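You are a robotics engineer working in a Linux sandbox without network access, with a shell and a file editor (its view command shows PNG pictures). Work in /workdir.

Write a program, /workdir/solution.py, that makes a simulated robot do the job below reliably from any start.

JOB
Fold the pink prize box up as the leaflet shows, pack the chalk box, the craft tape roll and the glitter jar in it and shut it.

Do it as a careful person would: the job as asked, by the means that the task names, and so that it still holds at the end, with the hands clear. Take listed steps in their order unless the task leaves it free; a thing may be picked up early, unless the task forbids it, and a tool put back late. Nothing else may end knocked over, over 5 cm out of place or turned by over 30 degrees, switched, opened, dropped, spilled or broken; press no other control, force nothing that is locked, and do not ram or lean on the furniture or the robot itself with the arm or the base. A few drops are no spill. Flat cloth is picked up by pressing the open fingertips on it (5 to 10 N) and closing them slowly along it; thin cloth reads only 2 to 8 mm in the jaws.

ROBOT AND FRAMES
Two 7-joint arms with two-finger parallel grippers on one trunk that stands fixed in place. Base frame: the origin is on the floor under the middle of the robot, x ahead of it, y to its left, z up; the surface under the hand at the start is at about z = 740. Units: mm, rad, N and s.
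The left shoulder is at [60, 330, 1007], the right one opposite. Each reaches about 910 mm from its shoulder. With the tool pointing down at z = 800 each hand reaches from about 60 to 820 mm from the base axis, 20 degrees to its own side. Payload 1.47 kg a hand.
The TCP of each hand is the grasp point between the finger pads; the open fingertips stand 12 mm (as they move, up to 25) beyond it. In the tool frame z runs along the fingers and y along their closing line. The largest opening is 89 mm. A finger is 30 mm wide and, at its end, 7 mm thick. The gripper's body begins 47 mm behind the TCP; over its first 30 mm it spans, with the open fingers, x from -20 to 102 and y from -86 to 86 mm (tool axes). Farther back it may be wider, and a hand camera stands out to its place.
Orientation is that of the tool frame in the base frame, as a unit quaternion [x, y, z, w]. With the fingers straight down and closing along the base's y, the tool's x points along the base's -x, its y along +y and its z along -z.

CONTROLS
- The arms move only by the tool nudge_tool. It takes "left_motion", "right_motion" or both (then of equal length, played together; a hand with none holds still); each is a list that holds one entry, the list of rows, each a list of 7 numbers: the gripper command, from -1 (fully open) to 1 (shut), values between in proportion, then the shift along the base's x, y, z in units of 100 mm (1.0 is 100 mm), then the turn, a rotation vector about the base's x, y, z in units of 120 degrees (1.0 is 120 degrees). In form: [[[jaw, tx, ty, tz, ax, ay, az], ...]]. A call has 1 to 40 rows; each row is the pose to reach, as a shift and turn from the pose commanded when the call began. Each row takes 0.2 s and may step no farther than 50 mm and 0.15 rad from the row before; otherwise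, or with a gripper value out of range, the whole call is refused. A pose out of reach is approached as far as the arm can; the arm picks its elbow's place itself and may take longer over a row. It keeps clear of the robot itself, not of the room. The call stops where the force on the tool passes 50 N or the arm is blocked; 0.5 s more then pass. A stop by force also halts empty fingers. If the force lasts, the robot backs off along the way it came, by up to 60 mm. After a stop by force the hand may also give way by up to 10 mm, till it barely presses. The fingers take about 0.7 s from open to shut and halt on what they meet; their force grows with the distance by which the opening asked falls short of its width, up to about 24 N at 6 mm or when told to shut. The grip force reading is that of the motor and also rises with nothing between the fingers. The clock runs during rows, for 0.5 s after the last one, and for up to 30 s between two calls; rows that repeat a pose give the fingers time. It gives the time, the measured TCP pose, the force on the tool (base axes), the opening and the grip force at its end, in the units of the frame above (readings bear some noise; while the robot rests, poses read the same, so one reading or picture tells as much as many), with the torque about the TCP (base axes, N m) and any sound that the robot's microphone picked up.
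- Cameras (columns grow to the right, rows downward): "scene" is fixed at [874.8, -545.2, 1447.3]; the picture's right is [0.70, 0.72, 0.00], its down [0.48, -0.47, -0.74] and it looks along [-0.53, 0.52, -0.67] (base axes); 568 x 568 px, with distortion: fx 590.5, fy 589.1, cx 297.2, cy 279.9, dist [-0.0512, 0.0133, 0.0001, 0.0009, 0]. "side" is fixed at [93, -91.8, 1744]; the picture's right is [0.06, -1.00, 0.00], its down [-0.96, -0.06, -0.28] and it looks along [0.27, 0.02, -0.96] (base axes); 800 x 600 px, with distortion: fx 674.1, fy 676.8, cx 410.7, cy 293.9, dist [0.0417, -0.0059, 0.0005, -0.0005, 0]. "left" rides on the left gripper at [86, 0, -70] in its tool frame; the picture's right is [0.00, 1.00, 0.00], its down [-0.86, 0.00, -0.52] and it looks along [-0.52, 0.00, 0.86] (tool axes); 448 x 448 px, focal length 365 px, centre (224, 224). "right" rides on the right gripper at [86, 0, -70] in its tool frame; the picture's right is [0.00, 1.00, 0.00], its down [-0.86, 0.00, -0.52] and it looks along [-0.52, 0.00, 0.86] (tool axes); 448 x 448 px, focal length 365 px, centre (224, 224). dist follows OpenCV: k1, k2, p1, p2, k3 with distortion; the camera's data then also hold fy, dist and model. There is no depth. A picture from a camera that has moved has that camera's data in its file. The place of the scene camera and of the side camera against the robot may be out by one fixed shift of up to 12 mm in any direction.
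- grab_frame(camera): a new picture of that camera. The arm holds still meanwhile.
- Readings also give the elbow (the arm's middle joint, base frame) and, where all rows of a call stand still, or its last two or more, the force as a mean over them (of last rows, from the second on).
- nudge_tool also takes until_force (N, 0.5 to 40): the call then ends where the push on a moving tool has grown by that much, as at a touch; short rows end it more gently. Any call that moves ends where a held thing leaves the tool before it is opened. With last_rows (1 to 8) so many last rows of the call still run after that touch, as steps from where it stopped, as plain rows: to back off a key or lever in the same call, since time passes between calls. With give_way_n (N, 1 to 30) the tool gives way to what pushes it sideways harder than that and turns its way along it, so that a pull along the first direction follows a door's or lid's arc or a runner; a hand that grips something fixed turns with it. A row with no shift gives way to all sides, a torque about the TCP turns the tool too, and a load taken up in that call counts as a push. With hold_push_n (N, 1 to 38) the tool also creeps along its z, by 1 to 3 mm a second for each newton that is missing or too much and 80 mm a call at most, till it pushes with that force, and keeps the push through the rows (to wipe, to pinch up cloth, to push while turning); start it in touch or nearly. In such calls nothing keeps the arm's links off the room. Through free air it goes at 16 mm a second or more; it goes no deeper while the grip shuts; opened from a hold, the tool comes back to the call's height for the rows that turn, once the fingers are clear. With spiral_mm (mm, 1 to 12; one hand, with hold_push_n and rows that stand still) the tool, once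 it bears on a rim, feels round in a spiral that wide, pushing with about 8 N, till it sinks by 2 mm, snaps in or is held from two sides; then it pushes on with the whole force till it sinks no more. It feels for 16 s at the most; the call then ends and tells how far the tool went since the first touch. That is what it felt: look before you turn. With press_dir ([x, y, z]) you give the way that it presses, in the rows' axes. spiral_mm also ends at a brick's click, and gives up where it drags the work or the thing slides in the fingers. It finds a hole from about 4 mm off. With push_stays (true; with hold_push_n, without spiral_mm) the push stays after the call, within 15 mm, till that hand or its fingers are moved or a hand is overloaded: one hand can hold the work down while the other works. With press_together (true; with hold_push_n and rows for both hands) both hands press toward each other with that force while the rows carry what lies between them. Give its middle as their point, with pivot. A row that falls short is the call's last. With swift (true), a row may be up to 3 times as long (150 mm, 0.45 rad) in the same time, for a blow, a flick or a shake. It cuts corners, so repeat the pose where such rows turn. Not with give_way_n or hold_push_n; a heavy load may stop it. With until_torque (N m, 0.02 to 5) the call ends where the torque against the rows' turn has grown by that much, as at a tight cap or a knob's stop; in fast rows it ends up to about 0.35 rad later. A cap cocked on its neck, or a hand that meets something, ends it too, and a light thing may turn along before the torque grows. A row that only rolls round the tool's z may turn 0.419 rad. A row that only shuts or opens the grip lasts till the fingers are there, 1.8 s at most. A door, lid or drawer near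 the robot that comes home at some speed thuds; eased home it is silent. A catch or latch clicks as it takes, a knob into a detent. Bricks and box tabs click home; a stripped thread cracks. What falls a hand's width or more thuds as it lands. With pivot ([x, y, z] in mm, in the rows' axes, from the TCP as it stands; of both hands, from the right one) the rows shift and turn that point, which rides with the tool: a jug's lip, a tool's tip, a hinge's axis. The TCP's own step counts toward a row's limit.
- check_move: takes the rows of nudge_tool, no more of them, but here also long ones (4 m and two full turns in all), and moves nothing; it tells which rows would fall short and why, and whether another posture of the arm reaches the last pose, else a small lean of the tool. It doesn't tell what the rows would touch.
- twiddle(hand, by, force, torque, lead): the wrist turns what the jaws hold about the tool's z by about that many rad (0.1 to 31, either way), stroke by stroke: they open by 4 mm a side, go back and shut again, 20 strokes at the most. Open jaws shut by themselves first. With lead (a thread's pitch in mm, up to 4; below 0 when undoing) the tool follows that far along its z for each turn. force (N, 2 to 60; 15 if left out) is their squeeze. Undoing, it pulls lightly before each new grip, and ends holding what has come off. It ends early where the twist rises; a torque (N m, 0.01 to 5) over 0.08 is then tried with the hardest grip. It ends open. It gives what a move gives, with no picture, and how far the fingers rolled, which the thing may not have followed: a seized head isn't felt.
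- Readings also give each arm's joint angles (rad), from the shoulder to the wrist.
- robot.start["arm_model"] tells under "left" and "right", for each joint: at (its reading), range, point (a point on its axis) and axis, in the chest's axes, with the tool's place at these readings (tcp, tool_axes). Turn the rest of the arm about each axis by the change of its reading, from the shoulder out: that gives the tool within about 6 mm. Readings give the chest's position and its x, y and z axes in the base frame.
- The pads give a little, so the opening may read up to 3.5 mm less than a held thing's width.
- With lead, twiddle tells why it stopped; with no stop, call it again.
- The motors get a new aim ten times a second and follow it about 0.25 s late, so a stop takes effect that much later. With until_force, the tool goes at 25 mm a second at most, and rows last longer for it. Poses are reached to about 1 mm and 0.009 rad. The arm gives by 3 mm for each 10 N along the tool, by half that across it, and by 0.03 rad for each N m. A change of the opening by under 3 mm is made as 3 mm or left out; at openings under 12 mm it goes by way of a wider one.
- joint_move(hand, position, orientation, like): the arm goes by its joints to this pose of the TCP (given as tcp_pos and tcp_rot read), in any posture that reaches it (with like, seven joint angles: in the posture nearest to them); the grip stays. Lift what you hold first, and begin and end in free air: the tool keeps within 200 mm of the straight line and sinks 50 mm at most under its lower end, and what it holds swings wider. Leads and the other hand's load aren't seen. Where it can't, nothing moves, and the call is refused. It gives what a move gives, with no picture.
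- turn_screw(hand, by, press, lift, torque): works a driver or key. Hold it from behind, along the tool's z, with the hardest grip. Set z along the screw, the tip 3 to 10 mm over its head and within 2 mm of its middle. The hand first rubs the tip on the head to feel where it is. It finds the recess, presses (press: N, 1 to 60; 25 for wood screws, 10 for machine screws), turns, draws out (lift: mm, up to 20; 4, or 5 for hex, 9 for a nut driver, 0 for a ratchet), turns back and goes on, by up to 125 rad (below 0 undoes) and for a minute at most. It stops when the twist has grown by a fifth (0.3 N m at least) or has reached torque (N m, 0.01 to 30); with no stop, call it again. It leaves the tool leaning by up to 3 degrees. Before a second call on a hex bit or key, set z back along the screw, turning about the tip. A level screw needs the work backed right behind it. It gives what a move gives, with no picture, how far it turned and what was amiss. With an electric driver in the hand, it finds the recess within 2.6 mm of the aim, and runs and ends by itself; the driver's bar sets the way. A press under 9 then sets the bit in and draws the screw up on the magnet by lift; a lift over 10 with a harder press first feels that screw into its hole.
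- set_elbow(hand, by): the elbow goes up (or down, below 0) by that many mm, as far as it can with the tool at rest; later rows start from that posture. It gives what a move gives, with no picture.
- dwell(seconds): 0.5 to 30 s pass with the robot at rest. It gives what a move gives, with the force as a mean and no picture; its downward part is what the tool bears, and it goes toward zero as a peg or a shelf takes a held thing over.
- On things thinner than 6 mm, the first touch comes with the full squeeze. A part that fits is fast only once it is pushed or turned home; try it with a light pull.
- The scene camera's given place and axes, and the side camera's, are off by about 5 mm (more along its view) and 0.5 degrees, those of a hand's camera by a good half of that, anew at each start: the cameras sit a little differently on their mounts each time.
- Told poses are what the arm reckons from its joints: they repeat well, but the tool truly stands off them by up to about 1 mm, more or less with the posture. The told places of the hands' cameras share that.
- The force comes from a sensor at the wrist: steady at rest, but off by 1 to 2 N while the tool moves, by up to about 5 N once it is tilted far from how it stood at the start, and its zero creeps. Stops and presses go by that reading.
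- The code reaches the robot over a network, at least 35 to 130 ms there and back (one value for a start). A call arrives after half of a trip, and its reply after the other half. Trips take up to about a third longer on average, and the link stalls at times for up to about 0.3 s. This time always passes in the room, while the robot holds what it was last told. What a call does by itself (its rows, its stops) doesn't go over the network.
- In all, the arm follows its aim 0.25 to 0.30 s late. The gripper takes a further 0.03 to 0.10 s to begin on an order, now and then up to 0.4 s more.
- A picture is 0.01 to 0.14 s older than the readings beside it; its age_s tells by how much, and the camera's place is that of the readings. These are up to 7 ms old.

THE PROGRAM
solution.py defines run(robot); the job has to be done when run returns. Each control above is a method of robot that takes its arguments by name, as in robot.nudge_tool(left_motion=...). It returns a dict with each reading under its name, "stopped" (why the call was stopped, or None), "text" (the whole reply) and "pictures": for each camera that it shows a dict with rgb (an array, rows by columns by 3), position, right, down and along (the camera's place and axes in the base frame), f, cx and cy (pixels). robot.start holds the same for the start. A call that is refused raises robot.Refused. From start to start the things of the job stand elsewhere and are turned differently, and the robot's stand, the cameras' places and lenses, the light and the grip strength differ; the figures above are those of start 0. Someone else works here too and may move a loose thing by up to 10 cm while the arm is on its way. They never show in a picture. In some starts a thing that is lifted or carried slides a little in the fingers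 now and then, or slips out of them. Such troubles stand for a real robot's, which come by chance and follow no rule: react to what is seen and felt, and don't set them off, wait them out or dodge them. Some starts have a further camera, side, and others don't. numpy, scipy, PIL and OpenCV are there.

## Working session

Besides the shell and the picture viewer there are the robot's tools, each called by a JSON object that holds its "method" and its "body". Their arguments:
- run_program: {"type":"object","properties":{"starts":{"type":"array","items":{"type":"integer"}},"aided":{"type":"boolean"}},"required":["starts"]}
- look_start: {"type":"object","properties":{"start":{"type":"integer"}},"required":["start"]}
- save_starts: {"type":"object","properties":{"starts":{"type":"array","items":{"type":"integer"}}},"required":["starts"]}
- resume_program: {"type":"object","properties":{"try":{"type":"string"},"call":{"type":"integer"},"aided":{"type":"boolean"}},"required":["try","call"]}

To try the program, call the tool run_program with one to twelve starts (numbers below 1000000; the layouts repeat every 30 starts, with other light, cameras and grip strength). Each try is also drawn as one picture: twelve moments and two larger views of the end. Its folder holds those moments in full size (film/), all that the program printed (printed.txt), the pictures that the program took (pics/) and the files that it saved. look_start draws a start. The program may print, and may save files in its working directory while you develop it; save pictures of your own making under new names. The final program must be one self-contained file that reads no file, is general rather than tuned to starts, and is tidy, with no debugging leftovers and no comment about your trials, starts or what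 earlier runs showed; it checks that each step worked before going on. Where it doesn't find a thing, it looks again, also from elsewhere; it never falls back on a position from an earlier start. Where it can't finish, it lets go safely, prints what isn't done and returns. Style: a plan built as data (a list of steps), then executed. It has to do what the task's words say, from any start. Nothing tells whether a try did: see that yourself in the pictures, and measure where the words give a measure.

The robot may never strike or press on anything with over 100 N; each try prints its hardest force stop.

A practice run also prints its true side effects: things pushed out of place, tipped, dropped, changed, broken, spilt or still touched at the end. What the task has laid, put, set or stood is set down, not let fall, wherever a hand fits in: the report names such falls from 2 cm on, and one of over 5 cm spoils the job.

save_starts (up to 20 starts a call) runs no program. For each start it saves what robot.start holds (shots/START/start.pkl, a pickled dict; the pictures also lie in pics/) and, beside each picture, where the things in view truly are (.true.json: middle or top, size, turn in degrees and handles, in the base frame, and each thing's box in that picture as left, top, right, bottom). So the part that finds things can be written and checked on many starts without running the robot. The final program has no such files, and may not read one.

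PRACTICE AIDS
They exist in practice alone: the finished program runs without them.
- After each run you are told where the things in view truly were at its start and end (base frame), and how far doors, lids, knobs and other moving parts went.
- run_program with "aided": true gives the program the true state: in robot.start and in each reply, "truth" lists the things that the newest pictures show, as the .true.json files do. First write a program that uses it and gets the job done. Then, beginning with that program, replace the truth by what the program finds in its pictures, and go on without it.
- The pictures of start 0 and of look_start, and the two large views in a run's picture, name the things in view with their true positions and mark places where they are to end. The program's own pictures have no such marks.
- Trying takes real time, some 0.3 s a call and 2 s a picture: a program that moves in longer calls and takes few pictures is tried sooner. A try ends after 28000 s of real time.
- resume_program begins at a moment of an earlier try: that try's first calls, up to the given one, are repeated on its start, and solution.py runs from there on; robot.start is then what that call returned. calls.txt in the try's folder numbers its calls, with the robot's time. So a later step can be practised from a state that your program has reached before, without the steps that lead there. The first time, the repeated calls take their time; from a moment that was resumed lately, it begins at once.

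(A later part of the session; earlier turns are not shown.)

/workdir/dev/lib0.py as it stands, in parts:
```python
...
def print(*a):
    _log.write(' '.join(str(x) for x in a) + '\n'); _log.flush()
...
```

```bash
cd /workdir; for f in e13 e14 e15 e16 e17 e18 e19 e20; do echo "#### $f"; cat dev/$f.py; done
```

```text
#### e13

def fold_flat(b, hinge, out, cam, r, top, name, shift=(0, 0), back=0):
    o = np.array([cosd(out), sind(out)]); hinge = np.array(hinge, float)
    N, y = pry(b, 'right', hinge + (r + 0.5) * o, out, cam, r, 42)
    repry(b, 'right', hinge, out, cam, r, 17, 46)
    k = r / 47.5
    b.one('right', [(b.cmd['right'][0] + k * 10 * N + [0, 0, 7 * k], None, None), (b.cmd['right'][0] + k * 18 * N + [0, 0, 10 * k], None, None)], step=4, tag='in', y=y, sync=True)
    def P(s, z, w=24, lean=4):
        R = ori(cam, out, lean)
        y = side_of(R, out)
        return b.at((*(hinge + shift + s * o), z), rx(back) * R, w, y)
    def A(a, q=r - 9): return P(q * cosd(a) + 1.5 * sind(a), 1.5 + q * sind(a) - 1.5 * cosd(a))
    b.one('right', [A(90, r - 11), A(105), A(120), A(135)], step=5, tag='135', y=y)
    b.one('right', [A(150), A(top)], step=3, tag=top, y=y)
    wait(b, 10)
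    print('   ', b.state(True), fmt(b.force('right'), 1))
    b.one('right', [A(a) for a in (140, 120, 100, 80)], step=8, tag='back', y=y)
    b.one('right', [P(14, 75)], tag='up', y=y)

def main(b):
    b.snap('scene'); b.frame()
    def G(z, w, dv=0): return b.at((0, 69 + dv, z), ori(0), w)
    b.go(left=[G(100, 36)], right=[b.at((0, -330, 150), ori(0), 50)], quiet=True)
    b.one('left', [G(22, 36), G(22, 16)] + [G(22, 0)] * 3, tag='pinch')
    b.one('left', [G(23, 0, 40)], step=15, tag='drag')
    b.frame()
    g = G(22, 0)
    b.one('left', [pitched(b, g, -a, 73.5) for a in (3, 6, 9, 12)], tag='tilt')
    b.snap('scene')
    def K(a, r, lean, w=50):
        R = ori(0, -90, lean)
        return b.at((0, -72 - r * cosd(a) - 1.5 * sind(a), 1.5 + r * sind(a) - 1.5 * cosd(a)), R, w, side_of(R, -90))
    y = side_of(ori(0), -90)
    b.one('right', [K(12, 270, 45), K(3, 235, 45), K(3, 200, 45)], step=20, tag='under', y=y)
    t = np.linspace(0, 1, 5)[1:]
    b.go(left=[pitched(b, g, -12 * (1 - k), 73.5) for k in t], right=[K(3 + 10 * k, 198, 45) for k in t], tag='level')
    b.one('right', [K(a, 194, 45) for a in (20, 30, 40, 50)], step=20, tag=50, y=y)
    b.one('right', [K(a, 192, 95 - a) for a in (60, 70, 80, 90, 95)], step=20, tag=95, y=y)
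    b.snap('scene')
    b.one('right', [K(a, 192, min(45, 95 - a)) for a in (85, 75, 65, 55, 45, 35, 28)], step=30, tag='back', y=y)
    b.one('right', [K(30, 260, 45), K(42, 290, 20)], tag='out', y=y)
    b.one('left', [G(22, 36)] * 2 + [G(110, 36)], tag='let go')
    b.snap('scene'); b.frame()
    L = ori(90, 90, 15)
    def H(a, r=88): return b.at((0, -72 - r * cosd(a), 7 + r * sind(a)), L, 0)
    b.go(left=[b.at((0, 0, 130), L, 0), H(70)], right=[b.at((-60, -340, 190), ori(-90), 70)], quiet=True)
    b.one('left', [H(a) for a in range(60, 9, -10)], step=12, tag='lay')
    hold(b, 'left', 0, -160, L, 0)
    b.snap('scene')
    t = b.T['pink prize box lid']['centre']
    b.c[:2] = np.array(t[:2]) - b.Y.apply([0, -186.5, 0])[:2]
    print(t, b.T['pink prize box'])
    fold_flat(b, (-81.5, -190), 180, -90, 38.5, 158, 'right lid wing', (0, -22), 15)
    fold_flat(b, (81.5, -190), 0, -90, 38.5, 158, 'left lid wing', (0, -22), 15)
    b.snap('scene')
    b.one('right', [b.at((0, -290, 90), ori(0), 70)], quiet=True)
    fold_flat(b, (0, -253), -90, 0, 38, 166, 'lid flap', (0, 0), 12)
    b.one('right', [b.at((0, -330, 190), ori(0), 40)], quiet=True)
    b.snap('scene')
    lift(b, 'left', 130)
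    b.snap('scene')
#### e14

def fold_flat(b, hinge, out, cam, r, top, w=44, lean=6, lean2=22):
    o = np.array([cosd(out), sind(out)]); hinge = np.array(hinge, float)
    N, y = pry(b, 'right', hinge + (r + 0.5) * o, out, cam, r, 42, w=w, lean=lean)
    repry(b, 'right', hinge, out, cam, r, 17, 46, w=30, lean=10)
    def P(s, z, lean, w=24):
        R = ori(cam, out, lean)
        return b.at((*(hinge + s * o), z), R, w, side_of(R, out))
    k = r / 47.5
    b.one('right', [(b.cmd['right'][0] + k * 10 * N + [0, 0, 7 * k], None, None), (b.cmd['right'][0] + k * 18 * N + [0, 0, 10 * k], None, None)], step=4, tag='in', y=y)
    def A(a, q=r - 9, lean=lean2): return P(q * cosd(a) + 1.5 * sind(a), 1.5 + q * sind(a) - 1.5 * cosd(a), lean)
    b.one('right', [A(90, r - 11, 14), A(105), A(120), A(135)], step=5, tag='135', y=y)
    b.one('right', [A(150), A(top)], step=3, tag=top, y=y)
    wait(b, 10)
    print('   ', b.state(True), fmt(b.force('right'), 1))
    b.one('right', [A(a) for a in (140, 120, 100, 80)], step=8, tag='back', y=y)
    b.one('right', [P(30, 75, lean2)], tag='up', y=y, sync=True)

def main(b):
    b.snap('scene'); b.frame()
    def G(z, w, dv=0): return b.at((0, 69 + dv, z), ori(0), w)
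    Rr = ori(-90, -90, 25)
    b.go(left=[G(100, 36)], right=[b.at((42, -140, 100), Rr, 0)], quiet=True)
    b.one('left', [G(22, 36), G(22, 16)] + [G(22, 0)] * 3, tag='pinch')
    for su in (1, -1):
        def E(a, r=45): return b.at((su * (86.5 - r * sind(a) - 7), -68.5 + r * cosd(180 - a) - 15, 14), Rr, 0)
        b.one('right', [b.at((su * 36, -130, 75), Rr, 0), b.at((su * 36, -110, 14), Rr, 0)], quiet=True)
        b.one('right', [E(a) for a in (90, 105, 120, 135, 145, 152)], step=8, tag='ear')
        wait(b, 10)
        b.one('right', [E(a) for a in (135, 110, 90, 70)] + [b.at((su * 36, -130, 75), Rr, 0)], tag='back')
    b.go(right=[b.at((0, -330, 150), ori(0), 50)], quiet=True)
    b.one('left', [G(23, 0, 40)], step=15, tag='drag')
    b.frame()
    g = G(22, 0)
    b.one('left', [pitched(b, g, -a, 73.5) for a in (3, 6, 9, 12)], tag='tilt')
    def K(a, r, lean=45, w=50):
        R = ori(0, -90, lean)
        return b.at((0, -72 - r * cosd(a) - 1.5 * sind(a), 1.5 + r * sind(a) - 1.5 * cosd(a)), R, w, side_of(R, -90))
    y = side_of(ori(0), -90)
    b.one('right', [K(12, 270), K(3, 235), K(3, 200)], step=20, tag='under', y=y)
    t = np.linspace(0, 1, 5)[1:]
    b.go(left=[pitched(b, g, -12 * (1 - k), 73.5) for k in t], right=[K(3 + 10 * k, 196) for k in t], tag='level')
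    for a in ((20, 30), (40, 50), (60, 70), (80, 90), (95,), (100,)):
        b.one('right', [K(x, 192) for x in a], step=20, tag=a, y=y)
    wait(b, 10)
    b.snap('scene')
    b.one('right', [K(a, 192) for a in (85, 75, 65, 55, 45, 35, 28)], step=30, tag='back', y=y)
    b.one('right', [K(28, 280)], tag='out', y=y)
    b.one('left', [G(22, 36)] * 2 + [G(110, 36)], tag='let go')
    b.snap('scene'); b.frame()
    L = ori(90, 90, 20)
    def H(a, r=88): return b.at((0, -72 - r * cosd(a) + 7 * sind(a), 7 + r * sind(a)), L, 0)
    b.go(left=[b.at((0, 40, 130), L, 0), H(85)], right=[b.at((-100, -340, 190), ori(-90), 44)], quiet=True)
    b.one('left', [H(a) for a in range(70, 9, -10)], step=12, tag='lay')
    hold(b, 'left', 0, -160, L, 0)
    b.snap('scene')
    t = b.T['pink prize box lid']['centre']
    b.Y = rz((b.T['pink prize box']['yaw'] + 360) % 360 - 180)
    b.c[:2] = np.array(t[:2]) - b.Y.apply([0, -186.5, 0])[:2]
    print(t, b.T['pink prize box'])
    fold_flat(b, (-81.5, -208), 180, -90, 38.5, 158)
    fold_flat(b, (81.5, -208), 0, -90, 38.5, 158)
    b.snap('scene')
    b.one('right', [b.at((0, -290, 90), ori(0), 44)], quiet=True)
    fold_flat(b, (0, -253), -90, 0, 38, 170, lean2=30)
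    b.one('right', [b.at((0, -330, 190), ori(0), 40)], quiet=True)
    b.snap('scene')
    b.one('left', [H(a) for a in range(10, 91, 10)], step=12, tag='let up', sync=True)
    b.one('left', [b.at((0, 40, 130), L, 0)], tag='away')
    b.snap('scene')
#### e15

def fold_flat(b, hinge, out, cam, r, top, w=44, lean=6, lean2=22):
    o = np.array([cosd(out), sind(out)]); hinge = np.array(hinge, float)
    N, y = pry(b, 'right', hinge + (r + 0.5) * o, out, cam, r, 42, w=w, lean=lean)
    repry(b, 'right', hinge, out, cam, r, 17, 46, w=30, lean=10)
    def P(s, z, lean, w=24):
        R = ori(cam, out, lean)
        return b.at((*(hinge + s * o), z), R, w, side_of(R, out))
    k = r / 47.5
    b.one('right', [(b.cmd['right'][0] + k * 10 * N + [0, 0, 7 * k], None, None), (b.cmd['right'][0] + k * 18 * N + [0, 0, 10 * k], None, None)], step=4, tag='in', y=y)
    def A(a, q=r - 9, lean=lean2): return P(q * cosd(a) + 1.5 * sind(a), 1.5 + q * sind(a) - 1.5 * cosd(a), lean)
    b.one('right', [A(90, r - 11, 14), A(105), A(120), A(135)], step=5, tag='135', y=y)
    b.one('right', [A(150), A(top)], step=3, tag=top, y=y)
    wait(b, 10)
    print('   ', b.state(True), fmt(b.force('right'), 1))
    b.one('right', [A(a) for a in (140, 120, 100, 80)], step=8, tag='back', y=y)
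    b.one('right', [P(30, 75, lean2)], tag='up', y=y, sync=True)

def main(b):
    b.snap('scene'); b.frame()
    L = ori(90, 90, 20)
    b.cmd['right'][2] = 24
    t = b.T['pink prize box lid']['centre']
    b.c[:2] = np.array(t[:2]) - b.Y.apply([0, -186.5, 0])[:2]
    print(b.last['right_joint angles'])
    R = ori(-90, 180, 22)
    b.one('right', [b.at((-111, -208, 75), R, 24, side_of(R, 180))], tag='up')
    print(b.last['right_joint angles'])
    b.one('right', [b.at((-110, -310, 90), ori(-90), 44), b.at((110, -310, 90), ori(-90), 44)], tag='round')
    fold_flat(b, (81.5, -208), 0, -90, 38.5, 162)
    b.snap('scene')
    b.one('right', [b.at((110, -310, 90), ori(-90), 44), b.at((0, -300, 90), ori(0), 44)], quiet=True)
    fold_flat(b, (0, -253), -90, 0, 38, 172, lean2=30)
    b.one('right', [b.at((0, -330, 190), ori(0), 40)], quiet=True)
    b.snap('scene')
    def H(a, r=88): return b.at((0, -72 - r * cosd(a) + 7 * sind(a), 7 + r * sind(a)), L, 0)
    b.one('left', [H(a) for a in range(10, 91, 10)], step=12, tag='let up', sync=True)
    b.one('left', [b.at((0, 40, 130), L, 0)], tag='away')
    b.snap('scene')
#### e16

def main(b):
    wait(b, 6)
    b.snap('scene'); b.frame()
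    b.cmd['left'][2] = 0
    L = ori(0, 90, 35); y = side_of(L, 90)
    def H(z): return b.at((0, 65, z + 3.5), L, 0)
    Rr = ori(0, -90, 50)
    def K(a, r=166): return b.at((0, -72 - r * cosd(a) - 5 * sind(a), 1.5 + r * sind(a) - 5 * cosd(a)), Rr, 0)
    b.go(left=[H(130)], right=[K(25, 260)], quiet=True)
    b.one('left', [H(60)], quiet=True)
    b.one('left', [H(40)], step=3, until_force=5, tag='rim')
    b.one('left', [STILL] * 5, hold_push_n=18, press_dir=[0, 0, -1], push_stays=True, tag='hold')
    b.snap('scene')
    b.one('right', [K(25)] + [K(a) for a in range(35, 91, 10)], step=20, tag='B')
    def C(a, r=112, lean=50): return b.at((0, -72 + r * sind(a) - 6 * cosd(a), 49.5 + r * cosd(a) + 6 * sind(a)), ori(0, -90, lean), 0)
    for a in (0, 10, 20, 30, 45, 60):
        b.one('right', [C(a)], step=12, tag=a)
    b.snap('scene')
    b.one('left', [b.at((0, 85, 80), L, 0), b.at((0, 150, 130), L, 0)], tag='off')
    for a in (68, 74, 80, 84, 87, 90):
        b.one('right', [C(a, lean=40)], step=6, tag=a, until_force=15)
        b.snap('scene') if a in (74, 84) else None
    b.one('right', [STILL] * 8, hold_push_n=12, press_dir=[0, 0, -1], tag='press')
    wait(b, 10)
    b.snap('scene')
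    lift(b, 'right', 80)
    b.one('right', [b.at((0, -200, 150), ori(0), 0)], tag='away')
    b.snap('scene')
    wait(b, 10)
    b.snap('scene')
#### e17

def main(b):
    b.snap('scene'); b.frame()
    b.cmd['left'][2] = 0; b.cmd['right'][2] = 0
    R = ori(0, -90, 30)
    b.one('right', [b.at((0, 52, 56), R, 0)], step=5, tag='front')
    b.one('right', [STILL] * 8, hold_push_n=15, press_dir=[0, 0, -1], tag='press')
    b.one('right', [STILL] * 12, hold_push_n=36, press_dir=[0, 0, -1], tag='press')
    b.snap('scene')
    wait(b, 30)
    b.snap('scene')
    b.one('right', [b.at((0, 52, 56), R, 0)], step=3, tag='ease')
    b.one('right', [b.at((0, 52, 62), R, 0)], step=3, tag='ease')
    b.snap('scene')
    b.one('right', [b.at((0, 52, 80), R, 0)], step=3, tag='ease')
    b.snap('scene')
#### e18

def main(b):
    b.snap('scene'); b.frame()
    b.cmd['left'][2] = 0; b.cmd['right'][2] = 30
    t = b.T['pink prize box lid']['centre']
    b.c[:2] = np.array(t[:2]) - b.Y.apply([0, -186.5, 0])[:2]
    hinge = np.array([0, -253.]); o = np.array([0, -1.]); r = 38
    def P(s, z, lean, w=24):
        R = ori(0, -90, lean)
        return b.at((*(hinge + s * o), z), R, w, side_of(R, -90))
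    def A(a, q=r - 9, lean=30): return P(q * cosd(a) + 1.5 * sind(a), 1.5 + q * sind(a) - 1.5 * cosd(a), lean)
    y = side_of(ori(0), -90)
    b.one('right', [A(90, r - 11, 14), A(105), A(112)], step=5, tag='112', y=y)
    wait(b, 10)
    b.one('right', [A(a) for a in (100, 80, 60, 50)], step=8, tag='back', y=y)
    b.one('right', [P(50, 75, 30), b.at((0, -340, 150), ori(0, -90, 30), 0)], tag='up', y=y, sync=True)
    lift(b, 'left', 30)
    b.one('left', [b.at((0, -150, 170), ori(90, 90, 20), 0), b.at((0, 5, 170), ori(90), 0)], tag='over')
    b.snap('scene')
    def Q(a): return b.at((0, -72 + 153 * cosd(a + 19.3), 4 + 153 * sind(a + 19.3)), ori(90), 0)
    b.one('left', [Q(a) for a in (42, 35, 28, 21, 14, 7, 0)], step=10, tag='rock')
    wait(b, 2)
    b.one('left', [b.at((0, 90, 100), ori(90, 90, 25), 40)], tag='up')
    b.snap('scene'); b.frame()
    L = ori(90, 90, 25)
    def H(z): return b.at((0, 74, z), L, 40)
    Rr = ori(0, -90, 50)
    def K(a, r=166): return b.at((0, -72 - r * cosd(a) - 5 * sind(a), 1.5 + r * sind(a) - 5 * cosd(a)), Rr, 0)
    b.go(left=[H(60)], right=[K(25, 280)], quiet=True)
    b.one('left', [H(40)], step=3, until_force=5, tag='rim')
    b.one('left', [STILL] * 5, hold_push_n=12, press_dir=[0, 0, -1], push_stays=True, tag='hold')
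    b.snap('scene')
    b.one('right', [K(25)] + [K(a) for a in range(35, 91, 10)], step=20, tag='B')
    def C(a, r=105, lean=50): return b.at((0, -72 + r * sind(a) - 6 * cosd(a), 49.5 + r * cosd(a) + 6 * sind(a)), ori(0, -90, lean), 0)
    b.one('right', [C(a) for a in (0, 10, 20, 30, 45)], step=12, tag=45)
    for a in (55, 62, 68, 74, 78, 82):
        b.one('right', [C(a)], step=6, tag=a, until_force=15)
        if a in (62, 74): b.snap('scene')
    b.snap('scene')
    b.one('left', [(b.cmd['left'][0] + [0, 2, 12], None, None)], step=4, tag='off', sync=True)
    b.one('left', [b.at((0, 150, 130), L, 40)], tag='off')
    for a in (86, 90, 93):
        b.one('right', [C(a, lean=40)], step=6, tag=a, until_force=15)
    b.one('right', [STILL] * 6, hold_push_n=8, press_dir=[0, 0, -1], tag='press')
    wait(b, 10)
    b.snap('scene')
    lift(b, 'right', 80)
    b.one('right', [b.at((0, -200, 150), ori(0), 0)], tag='away')
    b.snap('scene')
    wait(b, 30)
    b.snap('scene')
#### e19

def main(b):
    b.snap('scene'); b.frame()
    b.cmd['left'][2] = 40; b.cmd['right'][2] = 0
    b.last = b.r.set_elbow(hand='right', by=250); b.calls += 1
    print(b.last['right_elbow'], b.last['right_joint angles'], b.last['text'][:200]); b.sync('right')
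    L = ori(90, 90, 25)
    def H(z): return b.at((0, 76, z), L, 40)
    Rr = ori(0, -90, 45)
    def K(a, r=166): return b.at((0, -72 - r * cosd(a) - 5 * sind(a), 1.5 + r * sind(a) - 5 * cosd(a)), Rr, 0)
    b.go(left=[H(60)], right=[K(25, 260)], quiet=True)
    print(b.last['right_elbow'])
    b.one('left', [H(40)], step=3, until_force=5, tag='rim')
    b.one('left', [STILL] * 5, hold_push_n=14, press_dir=[0, 0, -1], push_stays=True, tag='hold')
    b.one('right', [K(25)] + [K(a) for a in range(35, 91, 10)], step=20, tag='B')
    def C(a, r=45, lean=40):
        # lower edge of the closed tip on the lid's face
        return b.at((0, -72 + r * sind(a) - 1.5 * cosd(a) + 5 * cosd(lean) * (1 if a + lean > 90 else -1), 49.5 + r * cosd(a) + 1.5 * sind(a) + 5 * sind(lean) * (1 if a + lean > 90 else -1)), ori(0, -90, lean), 0)
    def C(a, r=45, lean=40): return b.at((0, -72 + r * sind(a) - 4 * cosd(a), 49.5 + r * cosd(a) + 4 * sind(a)), ori(0, -90, lean), 0)
    b.one('right', [C(0, 112, 45), C(10, 110, 45), C(20, 105, 45), C(30, 95), C(40, 80), C(48, 60), C(52, 45)], step=10, tag=52)
    b.one('left', [(b.cmd['left'][0] + [0, 0, 14], None, None)], step=4, tag='off', sync=True)
    b.one('left', [b.at((0, 150, 90), L, 40), b.at((0, 130, 130), ori(0, 90, 45), 50)], tag='off')
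    b.one('right', [C(57), C(63)], step=5, tag=63)
    b.snap('scene')
    Lf = ori(0, 90, 45); y = side_of(Lf, 90)
    def T(l, a, q):
        d = l + a
        p = np.array([-72 + 133 * sind(l) + q * sind(d) - 1.5 * cosd(d), 49.5 + 133 * cosd(l) + q * cosd(d) + 1.5 * sind(d)])
        return b.at((0, *p), Lf, 50, y)
    b.one('left', [T(63, 30, 26), T(63, 55, 26)], step=15, tag='near', y=y)
    b.one('left', [T(63, a, 26) for a in (65, 75, 85)], step=5, tag=85, y=y)
    b.one('left', [T(63, a, 26) for a in (95, 104)], step=5, tag=104, y=y)
    b.snap('scene')
    ls = (66, 69, 72, 75, 78)
    b.go(left=[T(l, 103, 26 - (l - 63) * 0.5) for l in ls], right=[C(l) for l in ls], tag='down', y=y)
    b.snap('scene')
    b.one('left', [(b.cmd['left'][0] + b.Y.apply([0, 10, 6]), None, None), (b.cmd['left'][0] + b.Y.apply([0, 60, 60]), None, None)], step=8, tag='off', y=y)
    b.snap('scene')
    for a in (84, 88, 91):
        b.one('right', [C(a)], step=3, tag=a)
    b.one('right', [STILL] * 6, hold_push_n=10, press_dir=[0, 0, -1], tag='press')
    wait(b, 10)
    b.snap('scene')
    lift(b, 'right', 80)
    b.one('right', [b.at((0, -200, 150), ori(0), 0)], tag='away')
    b.snap('scene')
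    wait(b, 30)
    b.snap('scene')
#### e20

def main(b):
    b.snap('scene'); b.frame()
    b.cmd['left'][2] = 50; b.cmd['right'][2] = 0
    def C(a, r=45, lean=40): return b.at((0, -72 + r * sind(a) - 0.5 * cosd(a), 49.5 + r * cosd(a) + 0.5 * sind(a)), ori(0, -90, lean), 0)
    y = side_of(ori(0), 90)
    def T(l, a, q, lean, w):
        d = l + a
        p = np.array([-72 + 133 * sind(l) + q * sind(d) - 1.5 * cosd(d), 49.5 + 133 * cosd(l) + q * cosd(d) + 1.5 * sind(d)])
        return b.at((0, *p), ori(0, 90, lean), w, y)
    ls = np.linspace(63, 79, 7)
    b.go(left=[T(l, 103, 26 - (l - 63) * 0.55, 45 - (l - 63) * 1.5, 50 - (l - 63) * 0.6) for l in ls], right=[C(l) for l in ls], tag='down', y=y)
    b.snap('scene')
    b.one('left', [(b.cmd['left'][0] + b.Y.apply([0, 8, 6]), None, None), (b.cmd['left'][0] + b.Y.apply([0, 60, 70]), None, None)], step=8, tag='off', y=y)
    b.snap('scene')
    for a in (85, 90):
        b.one('right', [C(a)], step=3, tag=a)
    b.one('right', [STILL] * 6, hold_push_n=12, press_dir=[0, 0, -1], tag='press')
    wait(b, 10)
    b.snap('scene')
    lift(b, 'right', 80)
    b.one('right', [b.at((0, -200, 150), ori(0), 0)], tag='away')
    b.snap('scene')
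    wait(b, 30)
    b.snap('scene')
```

```bash
cd /workdir; cat dev/rect.py dev/zoom.py dev/mont.py; ls runs; ls shots/0 shots/0/pics; cat shots/0/pics/*scene*.true.json | python3 -c "
import json,sys
d=json.load(sys.stdin)
print(type(d))
for t in (d if isinstance(d,list) else d.get('things',d)): print(t)
" | cut -c1-420
```

```text
import numpy as np, cv2, pickle
def proj(pic,P):
    d=np.asarray(P,float)-pic['position']
    z=d@pic['along']; x=d@pic['right']/z; y=d@pic['down']/z
    if 'dist' in pic:
        k1,k2,p1,p2,k3=pic['dist']; r=x*x+y*y; s=1+k1*r+k2*r*r+k3*r**3
        x,y=x*s+2*p1*x*y+p2*(r+2*x*x), y*s+p1*(r+2*y*y)+2*p2*x*y
    return np.stack([pic['cx']+pic['f']*x,pic['cy']+pic.get('fy',pic['f'])*y],-1)
def ortho(pic,c,yaw,us,vs,z):
    a=np.radians(yaw); U=np.array([np.cos(a),np.sin(a),0]); V=np.array([-np.sin(a),np.cos(a),0])
    P=np.array([c[0],c[1],z])+us[:,None,None]*U+vs[None,:,None]*V
    q=proj(pic,P).astype(np.float32)-0.5
    return cv2.remap(pic['rgb'],q[...,0],q[...,1],cv2.INTER_CUBIC)
import cv2,numpy as np,sys,glob
R=sorted(glob.glob('runs/*'))[-1]
x,y,s=map(int,sys.argv[1:4])
ims=[cv2.resize(cv2.imread(glob.glob(f'{R}/v_{int(k):02d}*_scene.png')[0])[y:y+s,x:x+s],(440,440),interpolation=cv2.INTER_CUBIC) for k in sys.argv[4:]]
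while len(ims)%3: ims.append(ims[0]*0)
cv2.imwrite('dev/m1.png',np.vstack([np.hstack(ims[i:i+3]) for i in range(0,len(ims),3)]))
import sys
from PIL import Image, ImageDraw
def mont(files,out,cols,w,labels=None):
    ims=[Image.open(f).convert('RGB') for f in files]
    h=int(w*ims[0].height/ims[0].width)
    rows=(len(ims)+cols-1)//cols
    M=Image.new('RGB',(cols*w,rows*h))
    for i,im in enumerate(ims):
        t=im.resize((w,h),Image.LANCZOS)
        ImageDraw.Draw(t).text((3,3),labels[i] if labels else files[i][-32:],fill=(255,255,0))
        M.paste(t,((i%cols)*w,(i//cols)*h))
    M.save(out)
if __name__=='__main__':
    mont(sys.argv[4:],sys.argv[1],int(sys.argv[2]),int(sys.argv[3]))
003_start0
004_start0
005_start0
006_start0
007_start0
008_start0
009_start0
010_start0
011_start0
012_start0
013_start0
014_start0
015_start0
016_start0
017_start0
018_start0
019_start0
020_start0
021_start0
022_start0
023_start0
024_start0
025_start0
026_start0
027_start0
028_start0
029_start0
030_start0
shots/0:
pics
start.pkl

shots/0/pics:
000_left.json
000_left.png
000_left.true.json
000_right.json
000_right.png
000_right.true.json
000_scene.json
000_scene.png
000_scene.true.json
000_side.json
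000_side.png
000_side.true.json
<class 'dict'>
{'name': 'pink prize box', 'centre': [402.0, -148.0, 749.0], 'size': [173.0, 143.0, 3.0], 'yaw': 179.0, 'tilt': 0, 'foot_top_z': [748.0, 751.0], 'box': [201, 289, 344, 398]}
{'name': 'chalk box', 'centre': [289.0, 131.0, 758.0], 'size': [62.0, 36.0, 20.0], 'yaw': 120.0, 'tilt': 0, 'foot_top_z': [748.0, 768.0], 'box': [327, 212, 354, 242]}
{'name': 'pink prize box inside', 'top': [402.0, -150.0, 751.0], 'size': [146.0, 106.0], 'yaw': 179.0}
{'name': 'craft tape roll', 'centre': [384.0, 150.0, 758.0], 'size': [42.0, 42.0, 20.0], 'yaw': -35.0, 'tilt': 0, 'foot_top_z': [748.0, 768.0], 'box': [373, 233, 398, 256]}
{'name': 'glitter jar', 'centre': [291.0, 49.0, 760.0], 'size': [34.0, 34.0, 24.0], 'yaw': 150.0, 'tilt': 0, 'foot_top_z': [748.0, 772.0], 'box': [301, 235, 320, 256]}
{'name': 'pink prize box back wall', 'centre': [400.0, -244.0, 749.0], 'moves': 'turns', 'axis': [-1.0, 0.02, 0.0], 'pivot': [400.0, -220.0, 749.0], 'now': -0.0, 'shut_open': [90.0, 0.0], 'box': [176, 333, 275, 418]}
{'name': 'pink prize box left back ear', 'centre': [510.0, -245.0, 749.0], 'handles': [[500.0, -265.0, 749.0]], 'moves': 'turns', 'axis': [-1.0, 0.02, 0.0], 'pivot': [512.0, -218.0, 749.0], 'now': 0.0, 'shut_open': [90.0, 0.0], 'box': [249, 398, 298, 437]}
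{'name': 'project board', 'centre': [401.0, -160.0, 744.0], 'size': [760.0, 330.0, 8.0], 'yaw': -91.0, 'tilt': 0, 'foot_top_z': [740.0, 748.0], 'box': [-3, 202, 494, 579]}
{'name': 'pink prize box left side', 'centre': [512.0, -150.0, 749.0], 'moves': 'turns', 'axis': [-0.02, -1.0, 0.0], 'pivot': [488.0, -150.0, 749.0], 'now': 0.0, 'shut_open': [90.0, 0.0], 'box': [277, 346, 367, 418]}
{'name': 'pink prize box lid', 'centre': [398.0, -334.0, 749.0], 'moves': 'turns', 'axis': [-1.0, 0.02, 0.0], 'pivot': [400.0, -268.0, 749.0], 'now': 0.0, 'shut_open': [90.0, 0.0], 'box': [102, 350, 247, 477]}
{'name': 'pink prize box left lid wing', 'centre': [499.0, -339.0, 749.0], 'handles': [[512.0, -350.0, 749.0]], 'moves': 'turns', 'axis': [-0.02, -1.0, 0.0], 'pivot': [480.0, -336.0, 749.0], 'now': 0.0, 'shut_open': [90.0, 0.0], 'box': [171, 418, 247, 487]}
{'name': 'pink prize box right back ear', 'centre': [290.0, -241.0, 749.0], 'handles': [[293.0, -262.0, 749.0]], 'moves': 'turns', 'axis': [-1.0, 0.02, 0.0], 'pivot': [289.0, -214.0, 749.0], 'now': 0.0, 'shut_open': [90.0, 0.0], 'box': [161, 317, 203, 350]}
{'name': 'pink prize box right side', 'centre': [291.0, -146.0, 749.0], 'moves': 'turns', 'axis': [0.02, 1.0, 0.0], 'pivot': [315.0, -147.0, 749.0], 'now': 0.0, 'shut_open': [90.0, 0.0], 'box': [185, 276, 268, 332]}
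{'name': 'pink prize box right lid wing', 'centre': [298.0, -336.0, 749.0], 'handles': [[284.0, -346.0, 749.0]], 'moves': 'turns', 'axis': [0.02, 1.0, 0.0], 'pivot': [317.0, -333.0, 749.0], 'now': 0.0, 'shut_open': [90.0, 0.0], 'box': [102, 349, 174, 396]}
{'name': 'pink prize box front wall', 'centre': [403.0, -52.0, 749.0], 'moves': 'turns', 'axis': [1.0, -0.02, 0.0], 'pivot': [403.0, -76.0, 749.0], 'now': -0.0, 'shut_open': [90.0, 0.0], 'box': [271, 276, 366, 346]}
{'name': 'pink prize box lid flap', 'centre': [397.0, -420.0, 749.0], 'handles': [[397.0, -433.0, 749.0]], 'moves': 'turns', 'axis': [-1.0, 0.02, 0.0], 'pivot': [397.0, -401.0, 749.0], 'now': 0.0, 'shut_open': [90.0, 0.0], 'box': [83, 401, 165, 487]}
```

View /workdir/start0/pics/000_side.png

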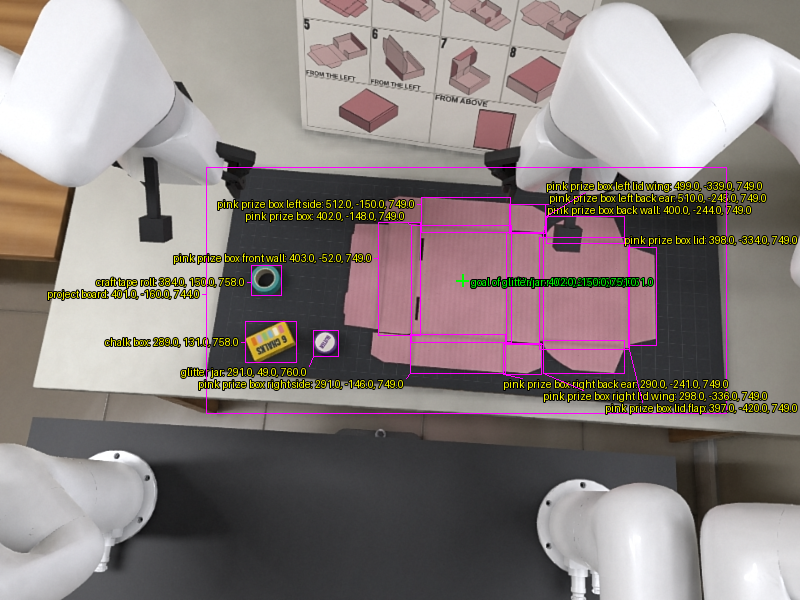

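```bash
cd /workdir; ls runs/*/v_*_left.png runs/*/v_*_right.png; python3 -c "
import pickle
d=pickle.load(open('shots/0/start.pkl','rb'))
print(d.keys())
print(d['arm_model'])
for k,v in d['pictures'].items(): print(k,{a:b for a,b in v.items() if a!='rgb'})
"
```

```text
runs/003_start0/v_leaf0_right.png
runs/003_start0/v_leaf1_right.png
runs/003_start0/v_leaf2_right.png
runs/003_start0/v_leaf3_right.png
runs/003_start0/v_leaf4_right.png
runs/003_start0/v_top0_right.png
runs/003_start0/v_top1_right.png
runs/003_start0/v_top2_right.png
runs/008_start0/v_01_left.png
runs/008_start0/v_02_left.png
runs/008_start0/v_03_left.png
runs/008_start0/v_04_left.png
runs/008_start0/v_05_left.png
runs/008_start0/v_06_left.png
runs/008_start0/v_07_left.png
runs/008_start0/v_08_left.png
runs/008_start0/v_09_right.png
runs/014_start0/v_04_left.png
runs/017_start0/v_07_left.png
runs/018_start0/v_07_left.png
runs/019_start0/v_08_left.png
runs/020_start0/v_05_left.png
runs/021_start0/v_03_left.png
runs/022_start0/v_02_left.png
dict_keys(['stopped', 'text', 't', 'left_tcp_pos', 'left_tcp_rot', 'left_contact_force', 'left_moment', 'left_gripper_width', 'left_grip_force', 'left_joint angles', 'left_elbow', 'right_tcp_pos', 'right_tcp_rot', 'right_contact_force', 'right_moment', 'right_gripper_width', 'right_grip_force', 'right_joint angles', 'right_elbow', 'chest position', 'chest axes', 'pictures', 'arm_model'])
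{'left': {'at': [0.67405, -0.29618, -0.26232, 2.20051, -0.07994, 1.22906, -2.69095], 'range': [[-3.05433, 3.05433], [-2.02458, 2.05949], [-3.05433, 3.05433], [-0.05236, 3.15905], [-3.05433, 3.05433], [-1.65806, 3.10669], [-3.05433, 3.05433]], 'point': [[60.0, 330.0, 0.0], [60.0, 330.0, 0.0], [-6.8, 383.4, 280.2], [39.6, 363.7, 295.0], [356.2, 217.8, 252.9], [356.2, 217.8, 252.9], [424.6, 184.8, 155.9]], 'axis': [[0.0, 0.0, -1.0], [0.6242, 0.7813, 0.0], [0.228, -0.1822, -0.9565], [0.4091, 0.9094, -0.0757], [-0.8484, 0.4096, 0.3355], [0.4346, 0.9006, -0.0004], [0.0006, 0.0002, 1.0]], 'slides': [False, False, False, False, False, False, False], 'tcp': [424.5, 184.7, 6.1], 'tool_axes': [[-1.0, -0.001, 0.0006], [-0.001, 1.0, -0.0002], [-0.0006, -0.0002, -1.0]]}, 'right': {'at': [1.59977, -0.7196, -1.05418, 2.16979, -0.61854, 1.41581, -2.35637], 'range': [[-3.05433, 3.05433], [-2.02458, 2.05949], [-3.05433, 3.05433], [-0.05236, 3.15905], [-3.05433, 3.05433], [-1.65806, 3.10669], [-3.05433, 3.05433]], 'point': [[60.0, -330.0, 0.0], [60.0, -330.0, 0.0], [65.6, -523.0, 220.4], [110.7, -502.2, 237.4], [388.5, -287.7, 246.7], [388.5, -287.7, 246.7], [442.2, -233.9, 149.6]], 'axis': [[0.0, 0.0, 1.0], [-0.9996, -0.0291, 0.0], [0.0192, -0.6588, 0.7521], [-0.5127, 0.6393, 0.5731], [0.6981, 0.699, -0.1552], [-0.7075, 0.7067, 0.0003], [-0.0007, -0.0003, -1.0]], 'slides': [False, False, False, False, False, False, False], 'tcp': [442.0, -234.0, -0.2], 'tool_axes': [[-1.0, -0.0007, 0.0007], [-0.0007, 1.0, -0.0003], [-0.0007, -0.0003, -1.0]]}}
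scene {'position': array([ 874.8, -545.2, 1447.3]), 'right': array([0.6969, 0.7172, 0.    ]), 'down': array([ 0.4818, -0.4682, -0.7407]), 'along': array([-0.5312,  0.5162, -0.6718]), 'f': 590.5, 'cx': 297.2, 'cy': 279.9, 'fy': 589.1, 'dist': array([-0.0512,  0.0133,  0.0001,  0.0009,  0.    ]), 'model': 'radial', 'age_s': 0.025}
right {'position': array([ 356. , -233.7, 1076.1]), 'right': array([-6.e-04,  1.e+00,  6.e-04]), 'down': array([8.566e-01, 2.000e-04, 5.160e-01]), 'along': array([ 5.160e-01,  8.000e-04, -8.566e-01]), 'f': 364.7, 'cx': 224.0, 'cy': 224.0, 'age_s': 0.049}
left {'position': array([ 337.6,  185.2, 1082.9]), 'right': array([-1.2e-03,  1.0e+00,  5.0e-04]), 'down': array([8.566e-01, 7.000e-04, 5.159e-01]), 'along': array([ 0.5159,  0.001 , -0.8566]), 'f': 364.7, 'cx': 224.0, 'cy': 224.0, 'age_s': 0.036}
side {'position': array([  93. ,  -91.8, 1744. ]), 'right': array([ 0.0634, -0.998 ,  0.    ]), 'down': array([-0.9594, -0.0609, -0.2754]), 'along': array([ 0.2749,  0.0175, -0.9613]), 'f': 674.1, 'cx': 410.7, 'cy': 293.9, 'fy': 676.8, 'dist': array([ 0.0417, -0.0059,  0.0005, -0.0005,  0.    ]), 'model': 'radial', 'age_s': 0.025}
```

```bash
cd /workdir; cat > dev/lay.py <<'E'
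import json,glob,numpy as np
def things(s):
    T={}
    for f in glob.glob(f'shots/{s}/pics/*.true.json'):
        d=json.load(open(f))
        for t in (d if isinstance(d,list) else d.get('things',d)): T[t['name']]=t
    return T
if __name__=='__main__':
  for s in range(30):
    T=things(s); b=T['pink prize box']; c=np.array(b['centre'][:2]); a=np.radians((b['yaw']+360)%360-180)
    R=np.array([[np.cos(a),np.sin(a)],[-np.sin(a),np.cos(a)]])
    it={k:(R@(np.array(T[n]['centre'][:2])-c),r) for k,n,r in (('c','chalk box',36),('t','craft tape roll',21),('j','glitter jar',17)) if n in T}
    du=np.clip(450-c[0],-25,25)
    free=min([p[1]-r-74-12 for p,r in it.values() if abs(p[0]-du)<100+r]+[300])
    dv=np.clip(-90-c[1],0,free)
    w=np.array([c[0]+du-60,c[1]+dv-176+93-330])
    ps=list(it.values())
    gap=min(np.linalg.norm(ps[i][0]-ps[j][0])-ps[i][1]-ps[j][1] for i in range(len(ps)) for j in range(i))
    print(s,c,round(np.degrees(a)),'free %d dv %d reach %d gap %d'%(free,dv,np.linalg.norm(w),gap),' '.join('%s(%d,%d)'%(k,*p) for k,(p,r) in it.items()),'side' if glob.glob(f'shots/{s}/pics/*side.png') else '')
E
python3 dev/lay.py; head -c 600 runs/030_start0/calls.txt; ls runs/030_start0; ls -la --time-style=full-iso runs/02[0-9]_start0/log.txt runs/019_start0/log.txt; tail -3 runs/019_start0/calls.txt
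```

```text
0 [ 402. -148.] -1 free 190 dv 58 reach 622 gap 29 c(-117,276) t(-23,297) j(-114,195) side
1 [ 523. -214.] -4 free 188 dv 124 reach 666 gap 75 c(10,413) t(69,295) j(-190,238) side
2 [ 396. -124.] 0 free 121 dv 34 reach 619 gap 23 c(119,298) t(-89,286) j(99,224) side
3 [ 410. -143.] 0 free 174 dv 53 reach 627 gap 62 c(-152,175) t(23,318) j(115,277) side
4 [ 447. -219.] 1 free 99 dv 99 reach 660 gap 73 c(-28,246) t(110,313) j(98,202) side
5 [ 490. -159.] 0 free 184 dv 69 reach 645 gap 63 c(21,306) t(132,259) j(-145,248) side
6 [410. -93.] 0 free 181 dv 3 reach 627 gap 59 c(52,303) t(-135,167) j(161,276) side
7 [460. -93.] 0 free 227 dv 3 reach 636 gap 116 c(-164,211) t(113,163) j(-44,330) side
8 [ 403. -157.] 0 free 109 dv 67 reach 623 gap 38 c(75,231) t(-156,189) j(149,285) side
9 [ 439. -172.] -1 free 242 dv 82 reach 636 gap 62 c(69,364) t(-46,391) j(-116,244) side
10 [ 468. -257.] -4 free 193 dv 167 reach 636 gap 42 c(-174,185) t(45,300) j(-164,280) side
11 [ 395. -231.] -1 free 198 dv 141 reach 618 gap 94 c(-77,320) t(-136,180) j(153,296) side
12 [ 444. -216.] 0 free 300 dv 126 reach 636 gap 71 c(146,238) t(-139,199) j(-114,306) side
13 [ 452. -142.] -1 free 159 dv 52 reach 636 gap 84 c(-102,296) t(157,250) j(31,262) side
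14 [ 445. -125.] 0 free 167 dv 35 reach 636 gap 74 c(89,293) t(-54,274) j(128,172) side
15 [ 404. -141.] 0 free 94 dv 51 reach 623 gap 132 c(-28,332) t(109,201) j(-140,180) side
16 [ 410. -143.] 0 free 113 dv 53 reach 627 gap 11 c(-126,239) t(-157,300) j(54,216) side
17 [ 399. -143.] 0 free 201 dv 53 reach 620 gap 62 c(-58,323) t(-135,232) j(155,259) side
18 [391. -80.] -1 free 124 dv 0 reach 608 gap 59 c(88,322) t(-137,169) j(-58,227) side
19 [ 410. -143.] 0 free 117 dv 53 reach 627 gap 51 c(136,239) t(43,295) j(-163,255) side
20 [ 398. -139.] 0 free 87 dv 49 reach 620 gap 69 c(-59,209) t(84,309) j(73,202) side
21 [ 460. -143.] 0 free 115 dv 53 reach 636 gap 69 c(-147,283) t(32,222) j(114,292) side
22 [ 460. -143.] 0 free 225 dv 53 reach 636 gap 80 c(-155,266) t(-34,332) j(125,202) side
23 [ 401. -213.] 1 free 116 dv 116 reach 627 gap 45 c(-63,277) t(13,345) j(100,219) side
24 [ 460. -143.] 0 free 166 dv 53 reach 636 gap 37 c(63,324) t(-17,273) j(-157,198) side
25 [ 446. -175.] 0 free 237 dv 85 reach 636 gap 92 c(144,295) t(3,344) j(-134,228) side
26 [390. -72.] 0 free 155 dv 0 reach 601 gap 23 c(5,304) t(169,245) j(109,258) side
27 [450. -97.] 1 free 115 dv 7 reach 636 gap 68 c(86,237) t(-44,232) j(-132,173) side
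28 [417. -77.] -2 free 111 dv 0 reach 621 gap 27 c(103,299) t(19,304) j(9,214) side
29 [ 405. -141.] 1 free 139 dv 51 reach 624 gap 60 c(-99,279) t(122,316) j(8,242) side
1 8.4 s nudge_tool
2 11.8 s nudge_tool
3 13.2 s nudge_tool
4 14.8 s nudge_tool
5 16.4 s nudge_tool
6 16.4 s grab_frame
7 18.8 s nudge_tool
8 19.8 s nudge_tool
9 21.5 s nudge_tool
10 22.3 s nudge_tool
11 24.2 s nudge_tool
12 28.8 s nudge_tool
13 29.6 s nudge_tool
14 30.8 s nudge_tool
15 32.0 s nudge_tool
16 35.0 s nudge_tool
17 37.0 s nudge_tool
18 39.8 s nudge_tool
19 40.8 s nudge_tool
20 41.8 s nudge_tool
21 42.8 s nudge_tool
22 43.8 s nudge_tool
23 54.3 s dwell
24 56.5 s nudge_tool
25 57.3 s nudge_tool
26 58.9 s nudge_tool
27 59.9 s nudge_tool
28 61.7 s nudge_tool
29 62.5 s nudge_tool
30 63.calls.txt
film
film.png
log.txt
pics
printed.txt
solution.py
v_01_scene.pkl
v_01_scene.png
v_02_scene.pkl
v_02_scene.png
v_03_scene.pkl
v_03_scene.png
v_04_scene.pkl
v_04_scene.png
v_05_scene.pkl
v_05_scene.png
v_06_scene.pkl
v_06_scene.png
-rw-r--r-- 1 agent agent 5911 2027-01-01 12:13:44.391948704 +0000 runs/019_start0/log.txt
-rw-r--r-- 1 agent agent 2917 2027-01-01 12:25:50.984058123 +0000 runs/020_start0/log.txt
-rw-r--r-- 1 agent agent 1060 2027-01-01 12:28:49.389158294 +0000 runs/021_start0/log.txt
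-rw-r--r-- 1 agent agent 2359 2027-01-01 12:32:42.160704699 +0000 runs/022_start0/log.txt
-rw-r--r-- 1 agent agent 4672 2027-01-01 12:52:44.309218816 +0000 runs/023_start0/log.txt
-rw-r--r-- 1 agent agent 3374 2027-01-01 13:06:47.252602852 +0000 runs/024_start0/log.txt
-rw-r--r-- 1 agent agent 2499 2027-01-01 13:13:42.885131405 +0000 runs/025_start0/log.txt
-rw-r--r-- 1 agent agent 2107 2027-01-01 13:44:16.253349229 +0000 runs/026_start0/log.txt
-rw-r--r-- 1 agent agent 1061 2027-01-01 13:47:11.698498699 +0000 runs/027_start0/log.txt
-rw-r--r-- 1 agent agent 3408 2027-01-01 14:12:40.403364674 +0000 runs/028_start0/log.txt
-rw-r--r-- 1 agent agent 2678 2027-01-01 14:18:05.623681419 +0000 runs/029_start0/log.txt
122 258.7 s nudge_tool
123 258.8 s grab_frame
124 258.9 s grab_frame
```

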